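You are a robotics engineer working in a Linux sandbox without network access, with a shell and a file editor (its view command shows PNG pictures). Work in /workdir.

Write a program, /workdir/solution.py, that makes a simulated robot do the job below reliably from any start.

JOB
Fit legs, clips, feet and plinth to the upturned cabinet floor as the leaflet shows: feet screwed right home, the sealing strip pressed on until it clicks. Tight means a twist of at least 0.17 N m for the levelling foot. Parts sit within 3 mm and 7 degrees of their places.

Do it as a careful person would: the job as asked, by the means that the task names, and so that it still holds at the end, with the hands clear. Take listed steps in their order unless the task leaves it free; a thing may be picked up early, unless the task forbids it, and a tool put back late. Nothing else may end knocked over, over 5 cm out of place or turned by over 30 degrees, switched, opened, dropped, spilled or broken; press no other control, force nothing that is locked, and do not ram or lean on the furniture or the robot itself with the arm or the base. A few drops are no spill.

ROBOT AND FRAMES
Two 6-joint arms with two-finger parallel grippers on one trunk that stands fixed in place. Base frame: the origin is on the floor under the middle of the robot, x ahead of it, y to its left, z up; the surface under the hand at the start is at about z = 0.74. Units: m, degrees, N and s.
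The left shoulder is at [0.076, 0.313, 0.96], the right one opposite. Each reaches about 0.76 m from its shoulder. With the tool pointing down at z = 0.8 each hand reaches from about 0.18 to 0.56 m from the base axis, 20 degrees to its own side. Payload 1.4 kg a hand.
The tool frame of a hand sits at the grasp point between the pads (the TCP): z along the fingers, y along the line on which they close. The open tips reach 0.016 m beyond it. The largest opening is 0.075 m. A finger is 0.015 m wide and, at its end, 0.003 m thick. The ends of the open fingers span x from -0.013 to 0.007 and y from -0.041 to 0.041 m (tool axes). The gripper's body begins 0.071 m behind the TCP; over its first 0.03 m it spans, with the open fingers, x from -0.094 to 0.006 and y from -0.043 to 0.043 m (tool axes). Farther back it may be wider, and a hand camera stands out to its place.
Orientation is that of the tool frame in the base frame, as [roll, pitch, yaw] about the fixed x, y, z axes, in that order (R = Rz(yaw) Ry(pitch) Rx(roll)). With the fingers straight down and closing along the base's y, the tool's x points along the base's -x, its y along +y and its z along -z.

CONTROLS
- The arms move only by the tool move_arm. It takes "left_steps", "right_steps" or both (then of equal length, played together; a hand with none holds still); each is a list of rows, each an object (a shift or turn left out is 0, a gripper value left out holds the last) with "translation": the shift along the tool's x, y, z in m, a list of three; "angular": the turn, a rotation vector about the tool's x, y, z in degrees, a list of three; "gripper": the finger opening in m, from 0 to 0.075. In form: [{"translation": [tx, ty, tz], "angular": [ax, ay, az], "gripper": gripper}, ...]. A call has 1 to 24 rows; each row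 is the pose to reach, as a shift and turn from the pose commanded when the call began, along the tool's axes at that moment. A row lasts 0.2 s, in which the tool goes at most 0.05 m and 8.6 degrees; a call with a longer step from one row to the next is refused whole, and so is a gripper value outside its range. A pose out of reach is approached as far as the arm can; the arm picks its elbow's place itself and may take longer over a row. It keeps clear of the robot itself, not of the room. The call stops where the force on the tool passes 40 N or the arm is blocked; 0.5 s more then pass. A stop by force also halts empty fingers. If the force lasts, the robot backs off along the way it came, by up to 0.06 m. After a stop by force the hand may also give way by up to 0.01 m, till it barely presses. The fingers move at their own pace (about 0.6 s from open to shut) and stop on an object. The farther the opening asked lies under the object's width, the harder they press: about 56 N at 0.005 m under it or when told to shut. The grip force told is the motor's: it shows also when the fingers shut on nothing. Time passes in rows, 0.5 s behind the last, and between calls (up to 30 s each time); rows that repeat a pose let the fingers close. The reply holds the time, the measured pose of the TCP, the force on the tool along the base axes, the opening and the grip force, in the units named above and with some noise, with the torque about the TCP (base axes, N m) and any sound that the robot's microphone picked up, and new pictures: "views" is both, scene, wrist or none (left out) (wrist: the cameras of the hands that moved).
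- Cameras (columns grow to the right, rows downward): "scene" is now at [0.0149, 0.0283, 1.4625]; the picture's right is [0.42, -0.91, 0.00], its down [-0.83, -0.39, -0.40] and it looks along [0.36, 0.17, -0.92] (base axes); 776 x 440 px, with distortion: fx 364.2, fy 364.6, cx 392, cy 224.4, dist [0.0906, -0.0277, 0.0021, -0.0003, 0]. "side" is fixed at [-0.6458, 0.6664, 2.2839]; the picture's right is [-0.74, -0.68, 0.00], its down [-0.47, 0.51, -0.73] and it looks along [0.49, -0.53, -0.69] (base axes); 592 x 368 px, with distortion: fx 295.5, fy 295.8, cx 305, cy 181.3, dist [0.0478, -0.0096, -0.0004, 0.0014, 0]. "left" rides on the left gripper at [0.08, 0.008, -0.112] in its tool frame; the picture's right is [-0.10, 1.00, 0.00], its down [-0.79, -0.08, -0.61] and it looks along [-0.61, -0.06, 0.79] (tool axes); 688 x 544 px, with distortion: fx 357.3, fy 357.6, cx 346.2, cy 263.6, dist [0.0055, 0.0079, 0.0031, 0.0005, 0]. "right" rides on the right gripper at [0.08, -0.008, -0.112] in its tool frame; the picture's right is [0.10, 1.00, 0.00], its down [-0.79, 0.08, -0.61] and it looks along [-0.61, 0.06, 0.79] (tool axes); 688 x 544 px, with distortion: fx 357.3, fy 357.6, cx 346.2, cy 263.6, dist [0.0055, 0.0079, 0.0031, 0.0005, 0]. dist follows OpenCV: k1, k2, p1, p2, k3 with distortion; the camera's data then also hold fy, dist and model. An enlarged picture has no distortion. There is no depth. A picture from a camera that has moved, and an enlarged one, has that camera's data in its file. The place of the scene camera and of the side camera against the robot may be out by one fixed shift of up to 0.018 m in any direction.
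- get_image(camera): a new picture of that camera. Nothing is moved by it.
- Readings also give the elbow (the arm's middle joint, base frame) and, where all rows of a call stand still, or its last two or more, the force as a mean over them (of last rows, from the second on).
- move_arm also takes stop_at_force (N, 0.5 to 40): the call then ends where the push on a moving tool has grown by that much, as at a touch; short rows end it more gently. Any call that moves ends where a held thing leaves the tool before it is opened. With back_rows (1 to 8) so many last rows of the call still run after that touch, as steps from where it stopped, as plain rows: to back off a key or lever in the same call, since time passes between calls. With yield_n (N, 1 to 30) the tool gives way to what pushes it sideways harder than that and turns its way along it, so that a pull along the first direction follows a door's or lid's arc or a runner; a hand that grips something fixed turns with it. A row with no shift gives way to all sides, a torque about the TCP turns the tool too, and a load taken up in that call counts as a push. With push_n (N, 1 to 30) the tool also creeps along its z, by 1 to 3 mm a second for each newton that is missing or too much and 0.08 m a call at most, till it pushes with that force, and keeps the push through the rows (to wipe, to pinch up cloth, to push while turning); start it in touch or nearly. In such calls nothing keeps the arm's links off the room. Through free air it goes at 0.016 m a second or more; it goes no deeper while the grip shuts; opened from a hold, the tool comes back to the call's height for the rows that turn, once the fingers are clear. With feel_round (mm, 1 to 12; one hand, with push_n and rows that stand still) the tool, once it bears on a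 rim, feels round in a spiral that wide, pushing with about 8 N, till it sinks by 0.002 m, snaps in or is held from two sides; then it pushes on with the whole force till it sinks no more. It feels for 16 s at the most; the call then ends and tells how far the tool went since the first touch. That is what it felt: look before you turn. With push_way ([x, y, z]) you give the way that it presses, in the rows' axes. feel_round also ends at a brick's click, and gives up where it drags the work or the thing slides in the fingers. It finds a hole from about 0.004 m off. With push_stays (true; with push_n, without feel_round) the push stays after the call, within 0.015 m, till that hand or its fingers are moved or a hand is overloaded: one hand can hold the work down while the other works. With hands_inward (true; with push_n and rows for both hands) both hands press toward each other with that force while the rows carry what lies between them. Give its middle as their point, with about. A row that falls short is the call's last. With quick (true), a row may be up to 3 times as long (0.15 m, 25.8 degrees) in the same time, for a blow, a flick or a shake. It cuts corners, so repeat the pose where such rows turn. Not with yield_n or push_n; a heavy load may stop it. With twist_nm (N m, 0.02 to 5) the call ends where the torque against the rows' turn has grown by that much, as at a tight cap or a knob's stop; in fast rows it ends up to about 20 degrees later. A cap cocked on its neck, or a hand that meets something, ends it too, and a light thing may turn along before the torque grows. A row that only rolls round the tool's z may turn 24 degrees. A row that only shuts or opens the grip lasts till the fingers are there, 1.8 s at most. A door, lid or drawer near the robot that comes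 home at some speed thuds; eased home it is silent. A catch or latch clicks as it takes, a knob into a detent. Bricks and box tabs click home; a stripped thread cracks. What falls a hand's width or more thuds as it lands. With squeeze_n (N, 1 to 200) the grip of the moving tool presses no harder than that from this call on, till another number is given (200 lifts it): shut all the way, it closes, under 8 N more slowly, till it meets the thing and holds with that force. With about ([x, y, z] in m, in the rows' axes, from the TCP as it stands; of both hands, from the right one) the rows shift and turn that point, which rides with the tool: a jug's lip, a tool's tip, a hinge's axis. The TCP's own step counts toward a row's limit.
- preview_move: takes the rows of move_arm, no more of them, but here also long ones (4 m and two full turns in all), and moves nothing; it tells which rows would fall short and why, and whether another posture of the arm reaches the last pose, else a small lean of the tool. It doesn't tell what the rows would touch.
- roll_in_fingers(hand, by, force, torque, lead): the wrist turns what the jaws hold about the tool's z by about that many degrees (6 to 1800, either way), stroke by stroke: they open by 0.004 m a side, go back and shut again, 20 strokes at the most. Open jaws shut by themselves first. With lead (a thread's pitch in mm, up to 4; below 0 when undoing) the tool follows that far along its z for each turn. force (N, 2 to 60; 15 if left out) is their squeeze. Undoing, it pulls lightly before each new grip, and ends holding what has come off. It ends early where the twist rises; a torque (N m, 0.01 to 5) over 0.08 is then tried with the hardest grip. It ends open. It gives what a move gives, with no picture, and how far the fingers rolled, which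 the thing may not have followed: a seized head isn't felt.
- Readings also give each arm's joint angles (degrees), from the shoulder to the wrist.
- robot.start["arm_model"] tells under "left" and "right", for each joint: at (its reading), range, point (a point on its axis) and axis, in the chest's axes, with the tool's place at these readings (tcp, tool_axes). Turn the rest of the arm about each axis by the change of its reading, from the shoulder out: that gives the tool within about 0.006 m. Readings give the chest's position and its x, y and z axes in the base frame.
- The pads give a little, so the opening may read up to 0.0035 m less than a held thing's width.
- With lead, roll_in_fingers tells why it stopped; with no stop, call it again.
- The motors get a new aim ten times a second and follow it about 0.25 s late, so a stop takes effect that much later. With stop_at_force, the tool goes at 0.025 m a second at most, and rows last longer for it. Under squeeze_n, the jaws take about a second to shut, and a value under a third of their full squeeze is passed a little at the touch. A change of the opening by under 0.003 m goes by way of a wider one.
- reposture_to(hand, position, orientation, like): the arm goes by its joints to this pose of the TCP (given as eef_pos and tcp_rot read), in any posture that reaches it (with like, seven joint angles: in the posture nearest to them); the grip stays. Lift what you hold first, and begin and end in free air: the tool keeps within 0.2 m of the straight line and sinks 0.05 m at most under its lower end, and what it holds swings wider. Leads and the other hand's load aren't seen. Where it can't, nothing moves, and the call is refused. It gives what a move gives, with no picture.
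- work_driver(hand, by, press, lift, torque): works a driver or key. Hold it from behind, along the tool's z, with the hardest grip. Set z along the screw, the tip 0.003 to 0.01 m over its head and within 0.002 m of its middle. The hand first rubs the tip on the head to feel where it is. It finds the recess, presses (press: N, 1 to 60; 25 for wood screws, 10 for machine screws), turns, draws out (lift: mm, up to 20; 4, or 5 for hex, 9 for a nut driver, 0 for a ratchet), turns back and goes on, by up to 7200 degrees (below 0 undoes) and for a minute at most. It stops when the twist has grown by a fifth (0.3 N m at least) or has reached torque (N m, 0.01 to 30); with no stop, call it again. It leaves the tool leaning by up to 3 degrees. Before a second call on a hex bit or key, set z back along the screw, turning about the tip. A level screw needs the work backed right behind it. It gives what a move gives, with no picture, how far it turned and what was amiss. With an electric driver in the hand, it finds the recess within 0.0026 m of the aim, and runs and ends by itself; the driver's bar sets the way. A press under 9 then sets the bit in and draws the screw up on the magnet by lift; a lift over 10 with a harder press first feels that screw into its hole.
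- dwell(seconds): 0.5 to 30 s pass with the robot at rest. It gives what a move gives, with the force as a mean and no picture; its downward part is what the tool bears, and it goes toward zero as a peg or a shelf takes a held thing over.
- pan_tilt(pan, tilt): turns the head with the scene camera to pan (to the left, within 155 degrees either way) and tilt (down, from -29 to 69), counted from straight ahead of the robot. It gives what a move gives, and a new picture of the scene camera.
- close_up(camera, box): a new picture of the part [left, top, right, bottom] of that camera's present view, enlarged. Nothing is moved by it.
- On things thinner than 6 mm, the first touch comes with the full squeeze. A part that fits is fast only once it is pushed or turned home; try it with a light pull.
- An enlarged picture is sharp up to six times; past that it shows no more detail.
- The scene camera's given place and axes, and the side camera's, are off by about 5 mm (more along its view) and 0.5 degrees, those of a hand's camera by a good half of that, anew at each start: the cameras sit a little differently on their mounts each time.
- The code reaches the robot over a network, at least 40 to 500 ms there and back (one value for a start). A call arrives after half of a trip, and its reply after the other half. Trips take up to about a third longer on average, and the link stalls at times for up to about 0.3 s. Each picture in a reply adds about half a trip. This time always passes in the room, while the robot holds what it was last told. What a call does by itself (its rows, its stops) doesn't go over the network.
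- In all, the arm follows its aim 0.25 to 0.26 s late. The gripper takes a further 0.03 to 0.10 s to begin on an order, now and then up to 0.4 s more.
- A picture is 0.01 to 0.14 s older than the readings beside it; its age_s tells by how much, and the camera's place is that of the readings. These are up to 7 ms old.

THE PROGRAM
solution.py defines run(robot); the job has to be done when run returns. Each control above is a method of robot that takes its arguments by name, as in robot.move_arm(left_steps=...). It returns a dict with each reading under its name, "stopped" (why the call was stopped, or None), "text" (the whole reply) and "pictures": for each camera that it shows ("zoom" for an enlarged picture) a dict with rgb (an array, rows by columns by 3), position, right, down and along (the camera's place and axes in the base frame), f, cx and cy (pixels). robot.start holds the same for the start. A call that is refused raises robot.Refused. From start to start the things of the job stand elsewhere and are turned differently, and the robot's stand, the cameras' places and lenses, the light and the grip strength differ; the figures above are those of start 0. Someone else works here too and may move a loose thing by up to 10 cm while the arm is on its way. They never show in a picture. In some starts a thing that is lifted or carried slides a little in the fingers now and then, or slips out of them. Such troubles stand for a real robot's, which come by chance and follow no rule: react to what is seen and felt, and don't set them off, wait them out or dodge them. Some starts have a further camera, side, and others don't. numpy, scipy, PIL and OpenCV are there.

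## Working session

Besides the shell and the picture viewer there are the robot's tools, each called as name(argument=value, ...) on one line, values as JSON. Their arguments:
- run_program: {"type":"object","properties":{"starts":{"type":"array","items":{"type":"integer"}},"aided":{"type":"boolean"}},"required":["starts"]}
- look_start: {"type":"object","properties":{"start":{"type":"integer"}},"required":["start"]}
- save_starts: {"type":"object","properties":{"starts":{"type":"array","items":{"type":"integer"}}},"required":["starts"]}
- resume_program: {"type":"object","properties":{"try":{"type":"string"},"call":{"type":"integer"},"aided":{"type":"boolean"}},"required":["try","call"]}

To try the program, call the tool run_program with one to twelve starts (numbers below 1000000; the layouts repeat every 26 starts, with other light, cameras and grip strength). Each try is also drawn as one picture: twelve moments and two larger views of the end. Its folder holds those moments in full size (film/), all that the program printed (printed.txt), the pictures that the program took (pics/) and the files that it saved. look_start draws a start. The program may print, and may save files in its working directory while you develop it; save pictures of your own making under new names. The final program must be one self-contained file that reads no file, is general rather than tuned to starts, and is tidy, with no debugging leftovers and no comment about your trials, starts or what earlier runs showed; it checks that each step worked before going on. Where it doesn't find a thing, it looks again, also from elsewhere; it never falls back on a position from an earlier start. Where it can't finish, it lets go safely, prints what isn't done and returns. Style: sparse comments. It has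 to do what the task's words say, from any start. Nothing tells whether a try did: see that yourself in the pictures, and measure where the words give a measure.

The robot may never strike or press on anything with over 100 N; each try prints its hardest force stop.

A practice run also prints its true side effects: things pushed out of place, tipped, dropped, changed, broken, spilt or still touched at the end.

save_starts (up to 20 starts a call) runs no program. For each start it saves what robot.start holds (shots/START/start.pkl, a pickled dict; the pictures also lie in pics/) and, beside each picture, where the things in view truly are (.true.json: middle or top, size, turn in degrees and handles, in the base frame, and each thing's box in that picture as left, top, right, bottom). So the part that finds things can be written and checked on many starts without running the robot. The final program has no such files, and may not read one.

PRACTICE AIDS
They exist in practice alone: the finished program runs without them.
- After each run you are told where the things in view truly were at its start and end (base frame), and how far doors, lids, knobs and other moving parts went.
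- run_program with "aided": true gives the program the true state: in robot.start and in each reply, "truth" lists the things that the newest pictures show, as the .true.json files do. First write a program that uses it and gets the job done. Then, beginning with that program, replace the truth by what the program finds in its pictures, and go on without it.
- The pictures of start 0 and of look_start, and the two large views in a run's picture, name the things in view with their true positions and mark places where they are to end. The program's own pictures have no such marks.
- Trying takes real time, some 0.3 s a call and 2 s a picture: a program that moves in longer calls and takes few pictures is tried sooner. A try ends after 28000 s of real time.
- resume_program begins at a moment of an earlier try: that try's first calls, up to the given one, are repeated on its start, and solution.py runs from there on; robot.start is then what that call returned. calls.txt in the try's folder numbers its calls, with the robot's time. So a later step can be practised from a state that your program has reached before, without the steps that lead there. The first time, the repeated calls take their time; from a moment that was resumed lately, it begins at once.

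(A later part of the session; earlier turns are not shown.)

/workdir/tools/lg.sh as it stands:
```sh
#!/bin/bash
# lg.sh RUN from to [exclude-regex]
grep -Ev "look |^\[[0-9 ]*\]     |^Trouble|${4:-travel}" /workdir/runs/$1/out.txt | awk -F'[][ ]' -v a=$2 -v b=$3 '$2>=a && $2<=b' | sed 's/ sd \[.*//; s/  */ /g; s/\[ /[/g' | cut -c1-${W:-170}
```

run_program(starts=[3,4,12,15,16,25,5,19,20,21,23,1], aided=true)

```text
start 3: the program ran to its end; ended at 1850 s after 740 calls; force stops 0; side effects: none; picture: runs/027_start3/film.png
truly, at the start (base frame, m): cabinet floor middle [0.411, 0.178, 0.759], turned -93.0 degrees; cabinet leg middle [0.559, 0.343, 0.763], turned -149.0 degrees; plinth clip middle [0.245, 0.419, 0.762], turned -94.0 degrees; cabinet leg middle [0.559, 0.022, 0.756], turned -20.0 degrees; plinth clip middle [0.335, -0.045, 0.762], turned 90.0 degrees; cabinet leg middle [0.439, 0.39, 0.799], turned 86.0 degrees; cabinet leg middle [0.358, -0.155, 0.799], turned 143.0 degrees; plinth middle [0.358, 0.664, 0.797], turned -154.0 degrees; levelling foot middle [0.525, 0.499, 0.767], turned 168.0 degrees; levelling foot middle [0.471, -0.147, 0.767], turned -96.0 degrees; levelling foot middle [0.383, 0.532, 0.767], turned 64.0 degrees; levelling foot middle [0.576, -0.179, 0.755], turned -83.0 degrees; sealing strip middle [0.381, -0.276, 0.759], turned 157.0 degrees; parts board middle [0.385, -0.156, 0.755], turned -87.0 degrees; parts board middle [0.367, 0.487, 0.756], turned -88.0 degrees
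truly, at the end (base frame, m): cabinet floor middle [0.411, 0.178, 0.759], turned -93.0 degrees; cabinet leg middle [0.485, 0.069, 0.808], turned 175.0 degrees; plinth clip middle [0.331, 0.287, 0.792], turned -92.0 degrees; cabinet leg middle [0.497, 0.278, 0.808], turned -94.0 degrees; plinth clip middle [0.32, 0.077, 0.792], turned -91.0 degrees; cabinet leg middle [0.337, 0.287, 0.808], turned 87.0 degrees; cabinet leg middle [0.326, 0.077, 0.808], turned 177.0 degrees; plinth middle [0.294, 0.182, 0.808], turned -93.0 degrees; levelling foot middle [0.497, 0.278, 0.856], turned 136.0 degrees; levelling foot middle [0.326, 0.077, 0.856], turned -57.0 degrees; levelling foot middle [0.337, 0.287, 0.856], turned 19.0 degrees; levelling foot middle [0.485, 0.069, 0.856], turned -48.0 degrees; sealing strip middle [0.288, 0.182, 0.856], turned -93.0 degrees; parts board middle [0.367, 0.487, 0.756], turned -88.0 degrees
[142 439] TROUBLE the left arm stopped: stopped in row 7 (left hand): the held thing left 
[263 723] TROUBLE the left arm stopped: stopped in row 9 (left hand): the held thing left 
All parts are fitted.
[740 1846] END cpu 239 mem 385

start 4: the program ran to its end; ended at 1826 s after 827 calls; force stops 0; side effects: none; picture: runs/027_start4/film.png
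truly, at the start (base frame, m): cabinet floor middle [0.418, 0.154, 0.759], turned -90.0 degrees; cabinet leg middle [0.394, 0.311, 0.771], turned 144.0 degrees; plinth clip middle [0.207, 0.447, 0.759], turned -57.0 degrees; cabinet leg middle [0.486, -0.107, 0.801], turned -96.0 degrees; plinth clip middle [0.258, -0.065, 0.762], turned -19.0 degrees; cabinet leg middle [0.49, 0.451, 0.768], turned -159.0 degrees; cabinet leg middle [0.343, -0.115, 0.799], turned -90.0 degrees; plinth middle [0.346, 0.643, 0.8], turned -89.0 degrees; levelling foot middle [0.579, 0.434, 0.755], turned -145.0 degrees; levelling foot middle [0.461, -0.181, 0.767], turned 95.0 degrees; levelling foot middle [0.33, 0.389, 0.767], turned -115.0 degrees; levelling foot middle [0.327, -0.184, 0.767], turned -48.0 degrees; sealing strip middle [0.318, -0.267, 0.759], turned -12.0 degrees; parts board middle [0.363, -0.18, 0.755], turned -96.0 degrees; parts board middle [0.381, 0.48, 0.756], turned -91.0 degrees
truly, at the end (base frame, m): cabinet floor middle [0.418, 0.154, 0.759], turned -90.0 degrees; cabinet leg middle [0.338, 0.258, 0.808], turned -89.0 degrees; plinth clip middle [0.333, 0.258, 0.792], turned -89.0 degrees; cabinet leg middle [0.338, 0.048, 0.808], turned -90.0 degrees; plinth clip middle [0.332, 0.048, 0.792], turned -90.0 degrees; cabinet leg middle [0.498, 0.259, 0.808], turned -92.0 degrees; cabinet leg middle [0.498, 0.049, 0.808], turned -92.0 degrees; plinth middle [0.301, 0.151, 0.808], turned -90.0 degrees; levelling foot middle [0.498, 0.259, 0.856], turned -178.0 degrees; levelling foot middle [0.338, 0.048, 0.856], turned 115.0 degrees; levelling foot middle [0.338, 0.258, 0.856], turned -127.0 degrees; levelling foot middle [0.498, 0.049, 0.856],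 turned -99.0 degrees; sealing strip middle [0.295, 0.151, 0.856], turned 90.0 degrees; parts board middle [0.381, 0.48, 0.756], turned -91.0 degrees
[57 171] TROUBLE the left arm stopped: stopped in row 19 (left hand): the held thing left 
[120 357] TROUBLE the leg is not where it was 
All parts are fitted.
[827 1824] END cpu 284 mem 415

start 12: the program ran to its end; ended at 1817 s after 936 calls; force stops 0; side effects: none; picture: runs/027_start12/film.png
truly, at the start (base frame, m): cabinet floor middle [0.47, 0.104, 0.759], turned -90.0 degrees; cabinet leg middle [0.587, 0.304, 0.799], turned -36.0 degrees; plinth clip middle [0.319, 0.416, 0.762], turned 129.0 degrees; cabinet leg middle [0.444, -0.156, 0.8], turned -12.0 degrees; plinth clip middle [0.224, -0.217, 0.756], turned 146.0 degrees; cabinet leg middle [0.445, 0.335, 0.801], turned -90.0 degrees; cabinet leg middle [0.369, -0.109, 0.799], turned 66.0 degrees; plinth middle [0.425, 0.502, 0.802], turned 180.0 degrees; levelling foot middle [0.393, 0.565, 0.755], turned 14.0 degrees; levelling foot middle [0.455, -0.342, 0.755], turned 74.0 degrees; levelling foot middle [0.464, 0.449, 0.767], turned -87.0 degrees; levelling foot middle [0.353, -0.235, 0.767], turned 170.0 degrees; sealing strip middle [0.414, -0.286, 0.759], turned 4.0 degrees; parts board middle [0.407, -0.201, 0.755], turned -86.0 degrees; parts board middle [0.425, 0.42, 0.756], turned -90.0 degrees
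truly, at the end (base frame, m): cabinet floor middle [0.47, 0.104, 0.759], turned -90.0 degrees; cabinet leg middle [0.551, 0.208, 0.808], turned -92.0 degrees; plinth clip middle [0.384, 0.209, 0.792], turned -90.0 degrees; cabinet leg middle [0.389, -0.001, 0.808], turned 90.0 degrees; plinth clip middle [0.383, -0.001, 0.792], turned -90.0 degrees; cabinet leg middle [0.39, 0.209, 0.808], turned -90.0 degrees; cabinet leg middle [0.549, -0.002, 0.808], turned -90.0 degrees; plinth middle [0.353, 0.104, 0.808], turned -90.0 degrees; levelling foot middle [0.39, 0.209, 0.856], turned -8.0 degrees; levelling foot middle [0.389, -0.001, 0.856], turned -153.0 degrees; levelling foot middle [0.551, 0.208, 0.856], turned -93.0 degrees; levelling foot middle [0.549, -0.002, 0.856], turned 152.0 degrees; sealing strip middle [0.347, 0.104, 0.856], turned 90.0 degrees; parts board middle [0.425, 0.42, 0.756], turned -90.0 degrees
[170 396] TROUBLE the left arm stopped: stopped in row 14 (left hand): the held thing left
[337 703] TROUBLE the left arm stopped: stopped in row 10 (left hand): the held thing left
All parts are fitted.
[936 1816] END cpu 264 mem 375

start 15: the program ran to its end; ended at 1703 s after 856 calls; force stops 0; side effects: none; picture: runs/027_start15/film.png
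truly, at the start (base frame, m): cabinet floor middle [0.439, 0.095, 0.759], turned -174.0 degrees; cabinet leg middle [0.585, 0.31, 0.799], turned -136.0 degrees; plinth clip middle [0.313, 0.388, 0.762], turned -46.0 degrees; cabinet leg middle [0.668, -0.128, 0.756], turned 89.0 degrees; plinth clip middle [0.369, -0.205, 0.762], turned -87.0 degrees; cabinet leg middle [0.461, 0.249, 0.767], turned 76.0 degrees; cabinet leg middle [0.395, -0.14, 0.799], turned -108.0 degrees; plinth middle [0.412, 0.615, 0.754], turned 5.0 degrees; levelling foot middle [0.607, 0.47, 0.762], turned 100.0 degrees; levelling foot middle [0.619, -0.192, 0.762], turned 136.0 degrees; levelling foot middle [0.485, 0.316, 0.767], turned 0.0 degrees; levelling foot middle [0.509, -0.202, 0.767], turned -35.0 degrees; sealing strip middle [0.414, -0.389, 0.747], turned -5.0 degrees; parts board middle [0.422, -0.211, 0.755], turned -91.0 degrees; parts board middle [0.425, 0.42, 0.756], turned -90.0 degrees
truly, at the end (base frame, m): cabinet floor middle [0.44, 0.095, 0.759], turned -175.0 degrees; cabinet leg middle [0.537, 0.184, 0.808], turned -175.0 degrees; plinth clip middle [0.327, 0.17, 0.792], turned -175.0 degrees; cabinet leg middle [0.552, 0.025, 0.808], turned 93.0 degrees; plinth clip middle [0.536, 0.189, 0.792], turned -175.0 degrees; cabinet leg middle [0.328, 0.165, 0.808], turned 95.0 degrees; cabinet leg middle [0.343, 0.005, 0.808], turned -85.0 degrees; plinth middle [0.429, 0.21, 0.808], turned -175.0 degrees; levelling foot middle [0.537, 0.184, 0.856], turned 94.0 degrees; levelling foot middle [0.552, 0.025, 0.856], turned -169.0 degrees; levelling foot middle [0.328, 0.165, 0.856], turned -10.0 degrees; levelling foot middle [0.343, 0.005, 0.856], turned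 -20.0 degrees; sealing strip middle [0.428, 0.216, 0.856], turned -175.0 degrees; parts board middle [0.425, 0.42, 0.756], turned -90.0 degrees
[573 1130] TROUBLE the foot is not right home 
All parts are fitted.
[856 1702] END cpu 228 mem 420

start 16: the program ran to its end; ended at 1366 s after 670 calls; force stops 0; side effects: none; picture: runs/027_start16/film.png
truly, at the start (base frame, m): cabinet floor middle [0.429, 0.215, 0.759], turned -91.0 degrees; cabinet leg middle [0.584, 0.516, 0.787], turned -107.0 degrees; plinth clip middle [0.305, 0.477, 0.762], turned 28.0 degrees; cabinet leg middle [0.58, -0.045, 0.787], turned 101.0 degrees; plinth clip middle [0.279, 0.007, 0.762], turned -116.0 degrees; cabinet leg middle [0.395, 0.435, 0.801], turned -90.0 degrees; cabinet leg middle [0.457, 0.057, 0.771], turned -29.0 degrees; plinth middle [0.381, 0.708, 0.79], turned 20.0 degrees; levelling foot middle [0.571, 0.585, 0.762], turned -95.0 degrees; levelling foot middle [0.296, -0.096, 0.767], turned -178.0 degrees; levelling foot middle [0.235, 0.573, 0.767], turned 28.0 degrees; levelling foot middle [0.226, -0.172, 0.767], turned -62.0 degrees; sealing strip middle [0.438, -0.228, 0.758], turned 157.0 degrees; parts board middle [0.353, -0.093, 0.755], turned -93.0 degrees; parts board middle [0.375, 0.52, 0.756], turned -90.0 degrees
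truly, at the end (base frame, m): cabinet floor middle [0.429, 0.215, 0.759], turned -91.0 degrees; cabinet leg middle [0.511, 0.319, 0.808], turned -91.0 degrees; plinth clip middle [0.342, 0.112, 0.792], turned -92.0 degrees; cabinet leg middle [0.348, 0.112, 0.808], turned -2.0 degrees; plinth clip middle [0.345, 0.322, 0.792], turned -92.0 degrees; cabinet leg middle [0.351, 0.322, 0.808], turned -92.0 degrees; cabinet leg middle [0.507, 0.109, 0.808], turned 179.0 degrees; plinth middle [0.313, 0.218, 0.808], turned -91.0 degrees; levelling foot middle [0.507, 0.109, 0.856], turned 159.0 degrees; levelling foot middle [0.511, 0.319, 0.856], turned -131.0 degrees; levelling foot middle [0.351, 0.322, 0.856], turned -47.0 degrees; levelling foot middle [0.348, 0.112, 0.856], turned 150.0 degrees; sealing strip middle [0.307, 0.218, 0.856], turned -91.0 degrees; parts board middle [0.375, 0.52, 0.756], turned -90.0 degrees
[137 319] TROUBLE the left arm stopped: stopped in row 9 (left hand): the held thing left 
All parts are fitted.
[670 1365] END cpu 145 mem 336

start 25: the program ran to its end; ended at 1730 s after 819 calls; force stops 0; side effects: none; picture: runs/027_start25/film.png
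truly, at the start (base frame, m): cabinet floor middle [0.509, 0.255, 0.759], turned -92.0 degrees; cabinet leg middle [0.66, 0.41, 0.765], turned -163.0 degrees; plinth clip middle [0.337, 0.495, 0.762], turned 16.0 degrees; cabinet leg middle [0.578, 0.038, 0.801], turned -91.0 degrees; plinth clip middle [0.267, 0.044, 0.75], turned 90.0 degrees; cabinet leg middle [0.4, 0.426, 0.759], turned -77.0 degrees; cabinet leg middle [0.391, 0.013, 0.799], turned -104.0 degrees; plinth middle [0.492, 0.774, 0.754], turned 1.0 degrees; levelling foot middle [0.626, 0.546, 0.767], turned -85.0 degrees; levelling foot middle [0.625, -0.097, 0.767], turned -42.0 degrees; levelling foot middle [0.362, 0.608, 0.767], turned -3.0 degrees; levelling foot middle [0.523, -0.207, 0.755], turned -32.0 degrees; sealing strip middle [0.415, -0.112, 0.759], turned 176.0 degrees; parts board middle [0.462, -0.046, 0.755], turned -91.0 degrees; parts board middle [0.485, 0.574, 0.756], turned -89.0 degrees
truly, at the end (base frame, m): cabinet floor middle [0.51, 0.255, 0.759], turned -92.0 degrees; cabinet leg middle [0.586, 0.147, 0.808], turned -3.0 degrees; plinth clip middle [0.428, 0.363, 0.792], turned -93.0 degrees; cabinet leg middle [0.426, 0.153, 0.808], turned -92.0 degrees; plinth clip middle [0.42, 0.153, 0.792], turned -92.0 degrees; cabinet leg middle [0.594, 0.357, 0.808], turned -3.0 degrees; cabinet leg middle [0.434, 0.363, 0.808], turned -3.0 degrees; plinth middle [0.393, 0.26, 0.808], turned -92.0 degrees; levelling foot middle [0.594, 0.357, 0.856], turned -119.0 degrees; levelling foot middle [0.586, 0.147, 0.856], turned -172.0 degrees; levelling foot middle [0.434, 0.363, 0.856], turned -30.0 degrees; levelling foot middle [0.426, 0.153, 0.856], turned -33.0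 degrees; sealing strip middle [0.387, 0.26, 0.856], turned 88.0 degrees
[702 1477] TROUBLE no finger fits under the plinth 
All parts are fitted.
[819 1729] END cpu 262 mem 361

start 5: the program ran to its end; ended at 1601 s after 740 calls; force stops 0; side effects: none; picture: runs/027_start5/film.png
truly, at the start (base frame, m): cabinet floor middle [0.444, 0.198, 0.759], turned -91.0 degrees; cabinet leg middle [0.622, 0.498, 0.787], turned -55.0 degrees; plinth clip middle [0.357, 0.481, 0.762], turned -65.0 degrees; cabinet leg middle [0.54, -0.015, 0.801], turned -90.0 degrees; plinth clip middle [0.354, -0.033, 0.762], turned -34.0 degrees; cabinet leg middle [0.465, 0.371, 0.756], turned -84.0 degrees; cabinet leg middle [0.445, -0.015, 0.801], turned -90.0 degrees; plinth middle [0.405, 0.744, 0.754], turned -10.0 degrees; levelling foot middle [0.54, 0.476, 0.767], turned 68.0 degrees; levelling foot middle [0.577, -0.113, 0.767], turned 115.0 degrees; levelling foot middle [0.238, 0.526, 0.762], turned -137.0 degrees; levelling foot middle [0.477, -0.111, 0.767], turned 103.0 degrees; sealing strip middle [0.432, -0.222, 0.759], turned 174.0 degrees; parts board middle [0.425, 0.52, 0.756], turned -90.0 degrees; parts board middle [0.425, -0.1, 0.755], turned -90.0 degrees
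truly, at the end (base frame, m): cabinet floor middle [0.444, 0.198, 0.759], turned -91.0 degrees; cabinet leg middle [0.366, 0.304, 0.808], turned -93.0 degrees; plinth clip middle [0.36, 0.305, 0.792], turned -93.0 degrees; cabinet leg middle [0.362, 0.095, 0.808], turned -91.0 degrees; plinth clip middle [0.356, 0.095, 0.792], turned -91.0 degrees; cabinet leg middle [0.523, 0.092, 0.808], turned 177.0 degrees; cabinet leg middle [0.526, 0.302, 0.808], turned -92.0 degrees; plinth middle [0.328, 0.2, 0.808], turned -91.0 degrees; levelling foot middle [0.366, 0.304, 0.856], turned -33.0 degrees; levelling foot middle [0.523, 0.092, 0.856], turned 145.0 degrees; levelling foot middle [0.526, 0.302, 0.856], turned 88.0 degrees; levelling foot middle [0.362, 0.095, 0.856], turned 131.0 degrees; sealing strip middle [0.322, 0.2, 0.856], turned 89.0 degrees; parts board middle [0.425, 0.52, 0.756], turned -90.0 degrees
All parts are fitted.
[740 1600] END cpu 200 mem 344

start 19: the program ran to its end; ended at 1699 s after 834 calls; force stops 0; side effects: none; picture: runs/027_start19/film.png
truly, at the start (base frame, m): cabinet floor middle [0.506, 0.168, 0.759], turned -88.0 degrees; cabinet leg middle [0.673, 0.45, 0.787], turned 27.0 degrees; plinth clip middle [0.364, 0.51, 0.762], turned 96.0 degrees; cabinet leg middle [0.63, -0.032, 0.799], turned -59.0 degrees; plinth clip middle [0.397, -0.058, 0.762], turned 104.0 degrees; cabinet leg middle [0.434, 0.486, 0.799], turned 155.0 degrees; cabinet leg middle [0.555, 0.003, 0.77], turned 3.0 degrees; plinth middle [0.5, 0.637, 0.79], turned 0.0 degrees; levelling foot middle [0.56, 0.512, 0.767], turned 160.0 degrees; levelling foot middle [0.535, -0.134, 0.767], turned 2.0 degrees; levelling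 foot middle [0.284, 0.327, 0.755], turned -102.0 degrees; levelling foot middle [0.355, -0.141, 0.767], turned -158.0 degrees; sealing strip middle [0.484, -0.215, 0.759], turned -175.0 degrees; parts board middle [0.475, -0.15, 0.755], turned -90.0 degrees; parts board middle [0.447, 0.469, 0.756], turned -92.0 degrees
truly, at the end (base frame, m): cabinet floor middle [0.507, 0.168, 0.759], turned -88.0 degrees; cabinet leg middle [0.584, 0.276, 0.808], turned 2.0 degrees; cabinet leg middle [0.589, 0.066, 0.808], turned -90.0 degrees; plinth clip middle [0.423, 0.06, 0.792], turned -88.0 degrees; cabinet leg middle [0.429, 0.061, 0.808], turned -178.0 degrees; plinth middle [0.39, 0.163, 0.808], turned -89.0 degrees; levelling foot middle [0.584, 0.276, 0.856], turned 137.0 degrees; levelling foot middle [0.589, 0.066, 0.856], turned 13.0 degrees; levelling foot middle [0.424, 0.271, 0.856], turned -163.0 degrees; levelling foot middle [0.429, 0.061, 0.856], turned -168.0 degrees; sealing strip middle [0.384, 0.163, 0.856], turned -89.0 degrees; parts board middle [0.447, 0.469, 0.756], turned -92.0 degrees
[30 113] TROUBLE the left arm stopped: stopped in row 10 (left hand): the held thing left 
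[161 371] TROUBLE the left arm stopped: stopped in row 7 (left hand): the held thing left 
All parts are fitted.
[834 1696] END cpu 164 mem 296

start 20: the program ran to its end; ended at 1338 s after 643 calls; force stops 0; side effects: none; picture: runs/027_start20/film.png
truly, at the start (base frame, m): cabinet floor middle [0.395, 0.21, 0.759], turned -90.0 degrees; cabinet leg middle [0.485, 0.418, 0.801], turned -92.0 degrees; plinth clip middle [0.252, 0.493, 0.762], turned 67.0 degrees; cabinet leg middle [0.524, -0.013, 0.799], turned -113.0 degrees; plinth clip middle [0.258, -0.096, 0.762], turned 100.0 degrees; cabinet leg middle [0.447, 0.421, 0.799], turned 3.0 degrees; cabinet leg middle [0.332, 0.017, 0.799], turned 146.0 degrees; plinth middle [0.38, 0.57, 0.802], turned 2.0 degrees; levelling foot middle [0.512, 0.496, 0.767], turned 90.0 degrees; levelling foot middle [0.241, -0.007, 0.767], turned 132.0 degrees; levelling foot middle [0.205, 0.286, 0.755], turned -64.0 degrees; levelling foot middle [0.333, -0.078, 0.767], turned 113.0 degrees; sealing strip middle [0.373, -0.227, 0.758], turned 36.0 degrees; parts board middle [0.363, -0.098, 0.755], turned -88.0 degrees; leaflet middle [0.676, 0.235, 0.873], turned -92.0 degrees; parts board middle [0.372, 0.506, 0.756], turned -92.0 degrees
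truly, at the end (base frame, m): cabinet floor middle [0.395, 0.21, 0.759], turned -90.0 degrees; cabinet leg middle [0.315, 0.315, 0.808], turned -1.0 degrees; plinth clip middle [0.309, 0.105, 0.792], turned -91.0 degrees; cabinet leg middle [0.315, 0.105, 0.808], turned 179.0 degrees; plinth clip middle [0.309, 0.315, 0.792], turned -91.0 degrees; cabinet leg middle [0.475, 0.105, 0.808], turned -92.0 degrees; cabinet leg middle [0.475, 0.315, 0.808], turned 178.0 degrees; plinth middle [0.279, 0.209, 0.808], turned -90.0 degrees; levelling foot middle [0.315, 0.315, 0.856], turned 84.0 degrees; levelling foot middle [0.475, 0.315, 0.856], turned -137.0 degrees; levelling foot middle [0.475, 0.105, 0.856], turned 67.0 degrees; levelling foot middle [0.315, 0.105, 0.856], turned 139.0 degrees; sealing strip middle [0.273, 0.209, 0.856], turned 90.0 degrees; parts board middle [0.372, 0.506, 0.756], turned -92.0 degrees
[597 1274] TROUBLE the sealing strip slipped out of the hand 
All parts are fitted.
[643 1337] END cpu 233 mem 363

start 21: the program ran to its end; ended at 1618 s after 769 calls; force stops 0; side effects: none; picture: runs/027_start21/film.png
truly, at the start (base frame, m): cabinet floor middle [0.501, 0.16, 0.759], turned -87.0 degrees; cabinet leg middle [0.683, 0.415, 0.787], turned 140.0 degrees; plinth clip middle [0.382, 0.385, 0.762], turned 97.0 degrees; cabinet leg middle [0.676, -0.1, 0.787], turned -73.0 degrees; plinth clip middle [0.44, -0.086, 0.762], turned -80.0 degrees; cabinet leg middle [0.565, 0.459, 0.799], turned -38.0 degrees; cabinet leg middle [0.562, -0.061, 0.783], turned 140.0 degrees; plinth middle [0.454, 0.555, 0.802], turned -175.0 degrees; levelling foot middle [0.414, 0.614, 0.755], turned -109.0 degrees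; levelling foot middle [0.518, -0.166, 0.767], turned 136.0 degrees; levelling foot middle [0.41, 0.49, 0.767], turned 169.0 degrees; levelling foot middle [0.465, -0.326, 0.755], turned 149.0 degrees; sealing strip middle [0.522, -0.261, 0.759], turned -180.0 degrees; parts board middle [0.475, -0.15, 0.755], turned -90.0 degrees; parts board middle [0.461, 0.473, 0.756], turned -85.0 degrees
truly, at the end (base frame, m): cabinet floor middle [0.501, 0.16, 0.759], turned -87.0 degrees; cabinet leg middle [0.576, 0.269, 0.808], turned 91.0 degrees; plinth clip middle [0.422, 0.05, 0.792], turned -87.0 degrees; cabinet leg middle [0.427, 0.051, 0.808], turned -88.0 degrees; plinth clip middle [0.41, 0.26, 0.792], turned -86.0 degrees; cabinet leg middle [0.416, 0.261, 0.808], turned -87.0 degrees; cabinet leg middle [0.586, 0.059, 0.808], turned 91.0 degrees; plinth middle [0.386, 0.152, 0.808], turned -87.0 degrees; levelling foot middle [0.576, 0.269, 0.856], turned -154.0 degrees; levelling foot middle [0.586, 0.059, 0.856], turned 158.0 degrees; levelling foot middle [0.416, 0.261, 0.856], turned -34.0 degrees; levelling foot middle [0.427, 0.051, 0.856], turned -131.0 degrees; sealing strip middle [0.38, 0.152, 0.856], turned -87.0 degrees; parts board middle [0.461, 0.473, 0.756], turned -85.0 degrees
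All parts are fitted.
[769 1616] END cpu 171 mem 327

start 23: the program ran to its end; ended at 1515 s after 736 calls; force stops 0; side effects: none; picture: runs/027_start23/film.png
truly, at the start (base frame, m): cabinet floor middle [0.364, 0.158, 0.759], turned -89.0 degrees; cabinet leg middle [0.556, 0.502, 0.756], turned 55.0 degrees; plinth clip middle [0.198, 0.425, 0.762], turned -60.0 degrees; cabinet leg middle [0.44, -0.065, 0.801], turned -90.0 degrees; plinth clip middle [0.204, -0.046, 0.762], turned -31.0 degrees; cabinet leg middle [0.298, 0.421, 0.8], turned 132.0 degrees; cabinet leg middle [0.345, 0.006, 0.771], turned 1.0 degrees; plinth middle [0.345, 0.577, 0.802], turned 171.0 degrees; levelling foot middle [0.384, 0.632, 0.761], turned 90.0 degrees; levelling foot middle [0.302, -0.151, 0.767], turned 9.0 degrees; levelling foot middle [0.39, 0.472, 0.767], turned 33.0 degrees; levelling foot middle [0.271, -0.039, 0.767], turned -90.0 degrees; sealing strip middle [0.347, -0.259, 0.759], turned -14.0 degrees; parts board middle [0.325, -0.15, 0.755], turned -90.0 degrees; parts board middle [0.332, 0.496, 0.756], turned -99.0 degrees
truly, at the end (base frame, m): cabinet floor middle [0.364, 0.158, 0.759], turned -89.0 degrees; cabinet leg middle [0.446, 0.054, 0.808], turned 89.0 degrees; plinth clip middle [0.276, 0.262, 0.792], turned -89.0 degrees; cabinet leg middle [0.443, 0.264, 0.808], turned -90.0 degrees; plinth clip middle [0.281, 0.052, 0.792], turned -89.0 degrees; cabinet leg middle [0.282, 0.262, 0.808], turned 91.0 degrees; cabinet leg middle [0.286, 0.052, 0.808], turned -90.0 degrees; plinth middle [0.247, 0.155, 0.808], turned -89.0 degrees; levelling foot middle [0.446, 0.054, 0.856], turned -15.0 degrees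; levelling foot middle [0.286, 0.052, 0.856], turned 43.0 degrees; levelling foot middle [0.443, 0.264, 0.856], turned 24.0 degrees; levelling foot middle [0.282, 0.262, 0.856], turned -59.0 degrees; sealing strip middle [0.241, 0.155, 0.856], turned 91.0 degrees; parts board middle [0.332, 0.496, 0.756], turned -99.0 degrees
[509 1106] TROUBLE the left arm stopped: out of reach 
All parts are fitted.
[736 1514] END cpu 230 mem 397

start 1: the program ran to its end; ended at 1870 s after 797 calls; force stops 0; side effects: none; picture: runs/027_start1/film.png
truly, at the start (base frame, m): cabinet floor middle [0.495, 0.16, 0.759], turned -90.0 degrees; cabinet leg middle [0.727, 0.413, 0.756], turned -7.0 degrees; plinth clip middle [0.386, 0.353, 0.762], turned 90.0 degrees; cabinet leg middle [0.59, -0.065, 0.801], turned -90.0 degrees; plinth clip middle [0.406, -0.14, 0.762], turned 6.0 degrees; cabinet leg middle [0.571, 0.461, 0.768], turned -47.0 degrees; cabinet leg middle [0.409, -0.008, 0.759], turned 110.0 degrees; plinth middle [0.457, 0.628, 0.8], turned 75.0 degrees; levelling foot middle [0.295, 0.466, 0.762], turned 68.0 degrees; levelling foot middle [0.294, -0.101, 0.762], turned -94.0 degrees; levelling foot middle [0.292, 0.232, 0.755], turned -86.0 degrees; levelling foot middle [0.5, -0.33, 0.755], turned -19.0 degrees; sealing strip middle [0.501, -0.262, 0.759], turned 0.0 degrees; parts board middle [0.475, -0.15, 0.755], turned -90.0 degrees; parts board middle [0.475, 0.47, 0.756], turned -90.0 degrees
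truly, at the end (base frame, m): cabinet floor middle [0.495, 0.16, 0.759], turned -90.0 degrees; cabinet leg middle [0.576, 0.265, 0.808], turned 179.0 degrees; plinth clip middle [0.41, 0.265, 0.792], turned -90.0 degrees; cabinet leg middle [0.415, 0.055, 0.808], turned -91.0 degrees; plinth clip middle [0.409, 0.056, 0.792], turned -91.0 degrees; cabinet leg middle [0.575, 0.055, 0.808], turned 178.0 degrees; cabinet leg middle [0.416, 0.265, 0.808], turned 1.0 degrees; plinth middle [0.379, 0.161, 0.808], turned -91.0 degrees; levelling foot middle [0.576, 0.265, 0.856], turned 135.0 degrees; levelling foot middle [0.575, 0.055, 0.856], turned 145.0 degrees; levelling foot middle [0.416, 0.265, 0.856], turned -60.0 degrees; levelling foot middle [0.415, 0.055, 0.856], turned 19.0 degrees; sealing strip middle [0.373, 0.161, 0.856], turned 89.0 degrees
All parts are fitted.
[797 1868] END cpu 284 mem 457
```

```bash
cd /workdir; python3 tools/verdict.py 027; grep -H "INSPECT plinth\|INSPECT seal\|plinth seat\|  last\|  push\|  press\|SHOWN" runs/027_*/out.txt | sed 's/runs.027_start//; s/.out.txt//; s/  */ /g; s/truth.*//' | cut -c1-130
```

```text
027_start1 OK  leg 1.0 clip 1.2 foot 1.0 linth [-1.   0.4] strip [-1.   0.2] troubles 0 t 1868 
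027_start3 OK  leg 0.9 clip 0.8 foot 0.9 linth [ 2.1 -0.7] strip [ 2.4 -0.8] troubles 2 t 1846 
027_start4 OK  leg 1.0 clip 1.3 foot 1.0 linth [ 3.  -0.7] strip [ 3.  -0.8] troubles 2 t 1824 
027_start5 OK  leg 0.9 clip 0.9 foot 0.9 linth [0.  0.3] strip [0.1 0.2] troubles 0 t 1600 
027_start12 OK  leg 1.4 clip 1.4 foot 1.4 linth [ 0.  -0.7] strip [ 0.  -0.8] troubles 2 t 1816 
027_start15 OK  leg 1.3 clip 1.6 foot 1.3 linth [0.9 0.8] strip [1.4 0.6] troubles 1 t 1702 
027_start16 OK  leg 1.0 clip 0.8 foot 1.0 linth [-1.   0.3] strip [-0.9  0.2] troubles 1 t 1365 
027_start19 OK  leg 1.9 clip 2.1 foot 1.9 linth [ 0.9 -0.8] strip [ 0.7 -0.9] troubles 2 t 1696 
027_start20 OK  leg 0.0 clip 0.6 foot 0.2 linth [1.  0.4] strip [1.  0.2] troubles 1 t 1337 
027_start21 OK  leg 0.6 clip 1.3 foot 0.6 linth [2.  1.1] strip [1.7 0.9] troubles 0 t 1616 
027_start23 OK  leg 0.9 clip 1.1 foot 0.9 linth [ 1.  -0.7] strip [ 0.9 -0.8] troubles 1 t 1514 
027_start25 OK  leg 0.4 clip 0.9 foot 0.5 linth [-0.9 -0.8] strip [-0.7 -0.9] troubles 1 t 1729 
1:[759 1786] last [-0.48 0.32 0.13] F [ 0.4 0.4 -3. ] M [ 0.1 0. -0.01]
1:[762 1790] INSPECT plinth [ 0.08 0.15 -0.47] 
1:[781 1846] plinth seat [-0. 0. -0.39 -0.17 0.37 0. ] 0.89 80 
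1:[787 1856] push [ 0.21 0.46 -1.22] F [ 0.9 0.4 14.6] ['heard: snap']
1:[791 1862] INSPECT sealing strip [-0.26 -0.43 0.88] 
12:[864 1688] last [ 0.56 -0.45 0.6 ] F [-2. 1.2 -3. ] M [ 0.04 -0.02 0.01]
12:[867 1692] INSPECT plinth [ 2.01 -0.29 -0.48] 
12:[898 1748] last [ 0.11 -1.78 0.62] F [-0.8 0.5 -2.8] M [0. 0.01 0.01]
12:[901 1751] INSPECT plinth [ 0.73 0.25 -0.36] 
12:[920 1796] plinth seat [ 0. -0. 0.46 0.65 0.33 0. ] 0.94 81 
12:[926 1805] push [ 0.26 1.12 -1.08] F [-1.5 -2.4 12.7] ['heard: snap']
12:[930 1811] INSPECT sealing strip [ 0.65 -0.58 1.94] 
15:[746 1471] SHOWN False 
15:[802 1597] last [0.32 0.5 0.16] F [ 0.4 0.5 -2.7] M [-0.01 0.11 0. ]
15:[805 1601] INSPECT plinth [ 0.27 0.71 -0.73] 
15:[841 1686] plinth seat [ 0. 0. -0.19 0.46 0.67 -0. ] 0.72 76 
15:[850 1697] INSPECT sealing strip [0.08 0.29 0.91] 
16:[631 1298] last [ 0.27 -0.05 0.02] F [-0.6 0.2 -3.2] M [-0.01 0. 0.01]
16:[634 1302] INSPECT plinth [-1.2 0.28 -0.08] 
16:[655 1347] plinth seat [-0. -0. 0.08 -1.24 0.44 0. ] 0.93 74 
16:[664 1359] INSPECT sealing strip [ 0.93 -0.2 1.83] 
19:[795 1618] last [-0.13 -0.18 -0.02] F [ 0. 0.7 -2.7] M [0.06 0.02 0.03]
19:[798 1622] INSPECT plinth [ 1.88 0.01 -0.49] 
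19:[818 1674] plinth seat [-0. -0. -0.3 1.59 0.19 -0. ] 0.89 79 
19:[824 1685] push [ 0.23 0.84 -1.46] F [-0.7 0.4 17.6] ['heard: snap']
19:[828 1690] INSPECT sealing strip [ 0.27 -0.7 1.78] 
20:[582 1243] last [-0.39 0.39 0.21] F [-0.4 -0.2 -1.8] M [ 0. 0.02 -0.01]
20:[585 1246] INSPECT plinth [ 0.17 0.5 -0.51] 
20:[627 1318] plinth seat [ 0. 0. -0.08 0.32 0.7 -0. ] 0.80 86 
20:[633 1327] push [ 0.54 -0.49 -0.65] F [ 0.3 2.1 14.7] ['heard: snap']
20:[637 1331] INSPECT sealing strip [ 0.55 -0.23 1.79] 
21:[731 1544] last [-0.66 0.39 -0.6 ] F [0.3 1.6 0.4] M [-0.29 -0.03 -0.02]
21:[734 1548] INSPECT plinth [1.58 0.43 0.32] 
21:[753 1595] plinth seat [ 0. -0. -0. 1.6 0.63 0. ] 0.79 87 
21:[759 1605] push [ 0.71 0.15 -2.99] F [ 0.2 0.8 10.3] ['heard: snap']
21:[763 1610] INSPECT sealing strip [0.09 0.07 0.91] 
23:[644 1366] last [-0.4 -0.04 0.27] F [ 1.5 0.1 -2.4] M [-0.02 0.02 0. ]
23:[647 1370] INSPECT plinth [-0.07 0.45 0.34] 
23:[665 1406] plinth seat [ 0. -0. 0.2 -0.15 0.97 0. ] 1.00 54 
23:[671 1415] push [ 5.52 0.68 -1.63] F [-1.3 -3.8 14.2] 
23:[675 1419] INSPECT sealing strip [ 3.04 -0.06 1.25] 
23:[693 1453] plinth seat [-0. -0. 0.08 -0.05 1.02 -0. ] 1.00 69 
23:[699 1462] push [2.9 0.4 0.07] F [-0.2 0.9 15.8] 
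23:[703 1466] INSPECT sealing strip [ 3.93 -0.34 0.94] 
23:[720 1495] plinth seat [ 0. -0. -0.02 0.03 0.71 -0. ] 0.98 60 
23:[729 1507] INSPECT sealing strip [ 0.94 -1.05 1.21] 
25:[726 1532] SHOWN False 
25:[781 1663] last [ 0.1 -0.11 -0.62] F [ 0.4 0.2 -1.3] M [0. 0.04 0. ]
25:[784 1666] INSPECT plinth [-0.77 -1. 1.06] 
25:[802 1708] plinth seat [-0. -0. -0.07 -1.16 -0.13 -0. ] 0.89 83 
25:[808 1717] push [-0.16 -0.78 -1.28] F [-0.8 0.5 11.3] ['heard: snap']
25:[812 1721] INSPECT sealing strip [ 0.11 -0.51 1.92] 
3:[703 1758] last [ 0.14 0.42 -0.32] F [-0.7 -0.4 -2.7] M [-0.08 0.06 -0.02]
3:[706 1762] INSPECT plinth [0.85 0. 0.32] 
3:[725 1823] plinth seat [ 0. 0. -0.03 1. 0.6 0. ] 0.95 62 
3:[734 1839] INSPECT sealing strip [ 2.31 -0.79 1.54] 
4:[756 1694] last [-0.11 1.63 -1.11] F [0.5 0.3 3.7] M [ 0.04 -0.01 0.01]
4:[759 1698] INSPECT plinth [ 1.66 -0.62 1.06] 
4:[777 1747] plinth seat [ 0. 0. -0.57 1.59 0.33 0. ] 1.00 54 
4:[787 1761] push [ 4.7 0.12 -2.72] F [ 0.4 1.2 18.4] 
4:[791 1766] INSPECT sealing strip [ 2.7 -0.29 0.76] 
4:[811 1805] plinth seat [-0. -0. -0.7 1.64 0.35 -0. ] 0.99 70 
4:[820 1817] INSPECT sealing strip [ 0.61 -0.81 1.89] 
5:[628 1340] SHOWN False 
5:[680 1469] last [-0.58 0.38 0.54] F [-0.3 -0.6 -2.6] M [ 0.01 0.01 -0.03]
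5:[683 1472] INSPECT plinth [-0.32 0.37 -0.57] 
5:[724 1578] plinth seat [-0. -0. -0.24 -0.09 0.53 -0. ] 0.94 66 
5:[733 1592] INSPECT sealing strip [ 0.43 -0.21 1.86] 
```

```bash
cd /workdir; cat tools/tr.py; for a in "4 759 777 788 791 811 820" "3 706 725 734" "12 867 901 920 930" "19 798 818 828" "21 734 753 763" "16 634 655 664"; do set -- $a; s=$1; shift; echo s$s; python3 tools/tr.py 027_start$s plinth "$@"; done; W=150 tools/lg.sh 027_start3 724 734 'look|travel'; W=150 tools/lg.sh 027_start4 742 759 'look|travel'
```

```text
# tr.py RUN name calls... -> truth of a thing in the floor's frame (mm)
exec(open('/workdir/exp/lib.py').read())
L=load(sys.argv[1],False); name=sys.argv[2]
for c in map(int,sys.argv[3:]):
    f=next(t for e in L[c::-1] for t in (e.get('truth') or []) if t['name']=='cabinet floor' and e['pictures'])
    for t in L[c].get('truth') or []:
        if name in t['name']: print(c,t['name'],apply(inv(truth_pose(f,FLOOR)),np.array(t['centre']))*1e3,'yaw %.0f tilt %.0f'%((t['yaw']-f['yaw']+180)%360-180,t['tilt']))
s4
759 plinth clip [-105.  -85.   52.] yaw 0 tilt 0
759 plinth clip [106. -86.  52.] yaw 0 tilt 0
759 plinth [   2. -117.   68.] yaw 0 tilt 0
777 plinth clip [-105.  -85.   52.] yaw 0 tilt 0
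777 plinth clip [106. -86.  52.] yaw 0 tilt 0
777 plinth [   2. -117.   68.] yaw 0 tilt 0
788 plinth clip [-105.  -85.   52.] yaw 0 tilt 0
788 plinth clip [106. -86.  52.] yaw 0 tilt 0
788 plinth [   2. -117.   68.] yaw 0 tilt 0
791 plinth clip [-105.  -85.   52.] yaw 0 tilt 0
791 plinth clip [106. -86.  52.] yaw 0 tilt 0
791 plinth [   2. -117.   68.] yaw 0 tilt 0
811 plinth clip [-105.  -85.   52.] yaw 0 tilt 0
811 plinth clip [106. -86.  52.] yaw 0 tilt 0
811 plinth [   2. -117.   68.] yaw 0 tilt 0
820 plinth clip [-104.  -85.   52.] yaw 1 tilt 0
820 plinth clip [106. -86.  52.] yaw 0 tilt 0
820 plinth [   3. -117.   68.] yaw 0 tilt 0
s3
706 plinth clip [-104.66  -85.59   52.  ] yaw -2 tilt 0
706 plinth clip [105.62 -85.59  52.  ] yaw 0 tilt 0
706 plinth [   0.08 -116.16   68.  ] yaw 0 tilt 0
725 plinth clip [-104.66  -85.59   52.  ] yaw -2 tilt 0
725 plinth clip [105.62 -85.59  52.  ] yaw 0 tilt 0
725 plinth [   0.08 -116.16   68.  ] yaw 0 tilt 0
734 plinth clip [-104.66  -85.59   52.  ] yaw 1 tilt 0
734 plinth clip [105.62 -85.59  52.  ] yaw 2 tilt 0
734 plinth [   2.13 -117.05   68.  ] yaw 0 tilt 0
s12
867 plinth clip [-105.  -85.   52.] yaw 0 tilt 0
867 plinth clip [105. -87.  52.] yaw 0 tilt 0
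867 plinth [   2. -117.   68.] yaw -1 tilt 0
901 plinth clip [-105.  -86.   52.] yaw 0 tilt 0
901 plinth clip [105. -87.  52.] yaw 0 tilt 0
901 plinth [   0. -117.   68.] yaw 0 tilt 0
920 plinth clip [-105.  -86.   52.] yaw 0 tilt 0
920 plinth clip [105. -87.  52.] yaw 0 tilt 0
920 plinth [   0. -117.   68.] yaw 0 tilt 0
930 plinth clip [-105.  -86.   52.] yaw 0 tilt 0
930 plinth clip [105. -87.  52.] yaw 0 tilt 0
930 plinth [   0. -117.   68.] yaw 0 tilt 0
s19
798 plinth clip [-105.04  -85.39   52.  ] yaw 2 tilt 0
798 plinth clip [105.   -87.72  52.  ] yaw 1 tilt 0
798 plinth [   0.91 -117.1    68.  ] yaw -1 tilt 0
818 plinth clip [-105.04  -85.39   52.  ] yaw 2 tilt 0
818 plinth clip [105.   -87.72  52.  ] yaw 1 tilt 0
818 plinth [   0.91 -117.1    68.  ] yaw -1 tilt 0
828 plinth clip [-105.04  -85.39   52.  ] yaw 1 tilt 0
828 plinth clip [105.   -87.72  52.  ] yaw 0 tilt 0
828 plinth [   0.91 -117.1    68.  ] yaw -1 tilt 0
s21
734 plinth clip [105.66 -85.65  52.  ] yaw 0 tilt 0
734 plinth clip [-104.63  -85.64   52.  ] yaw 1 tilt 0
734 plinth [   1.97 -115.26   68.  ] yaw 0 tilt 0
753 plinth clip [105.66 -85.65  52.  ] yaw 0 tilt 0
753 plinth clip [-104.63  -85.64   52.  ] yaw 1 tilt 0
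753 plinth [   1.97 -115.26   68.  ] yaw 0 tilt 0
763 plinth clip [105.71 -84.65  52.  ] yaw 0 tilt 0
763 plinth clip [-104.63  -85.64   52.  ] yaw 1 tilt 0
763 plinth [   1.97 -115.26   68.  ] yaw 0 tilt 0
s16
634 plinth clip [104.5  -85.19  52.  ] yaw -1 tilt 0
634 plinth clip [-105.52  -85.85   52.  ] yaw -1 tilt 0
634 plinth [  -1.97 -116.05   68.  ] yaw 0 tilt 0
655 plinth clip [104.5  -85.19  52.  ] yaw -1 tilt 0
655 plinth clip [-105.52  -85.85   52.  ] yaw -1 tilt 0
655 plinth [  -1.97 -116.05   68.  ] yaw 0 tilt 0
664 plinth clip [104.5  -85.19  52.  ] yaw -1 tilt 0
664 plinth clip [-105.52  -85.85   52.  ] yaw -1 tilt 0
664 plinth [  -0.98 -116.03   68.  ] yaw 0 tilt 0
[725 1823] close up 0.99 67 [-0.01 0.02 -0.03 0.48 0.34 -0.48]
[725 1823] refit sealing strip 0.97 59 score 33 [1.19 -0.91 -0.02 1.87 0.36 1.78]
[725 1823] plinth seat [0. 0. -0.03 1. 0.6 0. ] 0.95 62 truth: d [-0. 1. 0.] tilt 0/0
[729 1831] entry [-0.7 -0.54 -1.36] F [0.6 0.4 -1. ] trim [0.12 0.51 -0.42 0. 0. 0. ]
[730 1833] stage -0.5 [0. 0. 0.] [0.81 -0.94 0.95] F [1.2 2. 6.9] M [-0.19 -0.04 -0.05] ['heard: snap']
[734 1839] close up 0.99 68 [-0.01 0.02 -0.03 0.32 0.34 -0.13]
[734 1839] refit sealing strip 0.96 107 score 66 [1.05 -0.23 0.2 2.34 -0.66 1.54]
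[734 1839] INSPECT sealing strip [2.31 -0.79 1.54] truth: d [-1. 1. -2.] tilt 0/1
[734 1839] FITTED sealing strip truth: d [-2. -1. -0.] tilt 0/0
[746 1680] close up 0.98 149 [-0.03 -0.02 0.07 0.17 -1.34 3.21]
[746 1680] refit plinth 0.92 88 score 44 [0.35 -0.13 0.29 -0.35 0.26 3.21]
[750 1686] entry [-0.63 -0.73 0.11] F [0.5 0.1 -2.5] trim [-0.58 -0.33 -0.18 0. 1.03 -0.15]
[751 1688] stage 19 [0. 0. 0.] [-0.77 0.28 19.76] F [-0.2 -0.3 -2.8] M [0.04 0.01 -0.02] 
[752 1690] stage 8 [0. 0. 0.] [-2.06 -0.45 7.24] F [0.4 1.4 -2.9] M [0.05 0. 0.01] 
[756 1694] last [-0.11 1.63 -1.11] F [0.5 0.3 3.7] M [0.04 -0.01 0.01]
[759 1698] close up 0.98 167 [-0.04 -0.01 0.08 0.1 -1.27 3.17]
[759 1698] refit plinth 0.97 143 score 78 [0.56 -0.58 -0.79 2.19 -0.14 1.08]
[759 1698] INSPECT plinth [1.66 -0.62 1.06] truth: d [-0. -0. -1.] tilt 0/1
[759 1698] FITTED plinth truth: d [-1. -2. 0.] tilt 0/0
[759 1698] FETCH sealing strip [0.32 -0.27 0.76] right cost 17.1 truth: d [2. 1. 1.] tilt 0/3
```

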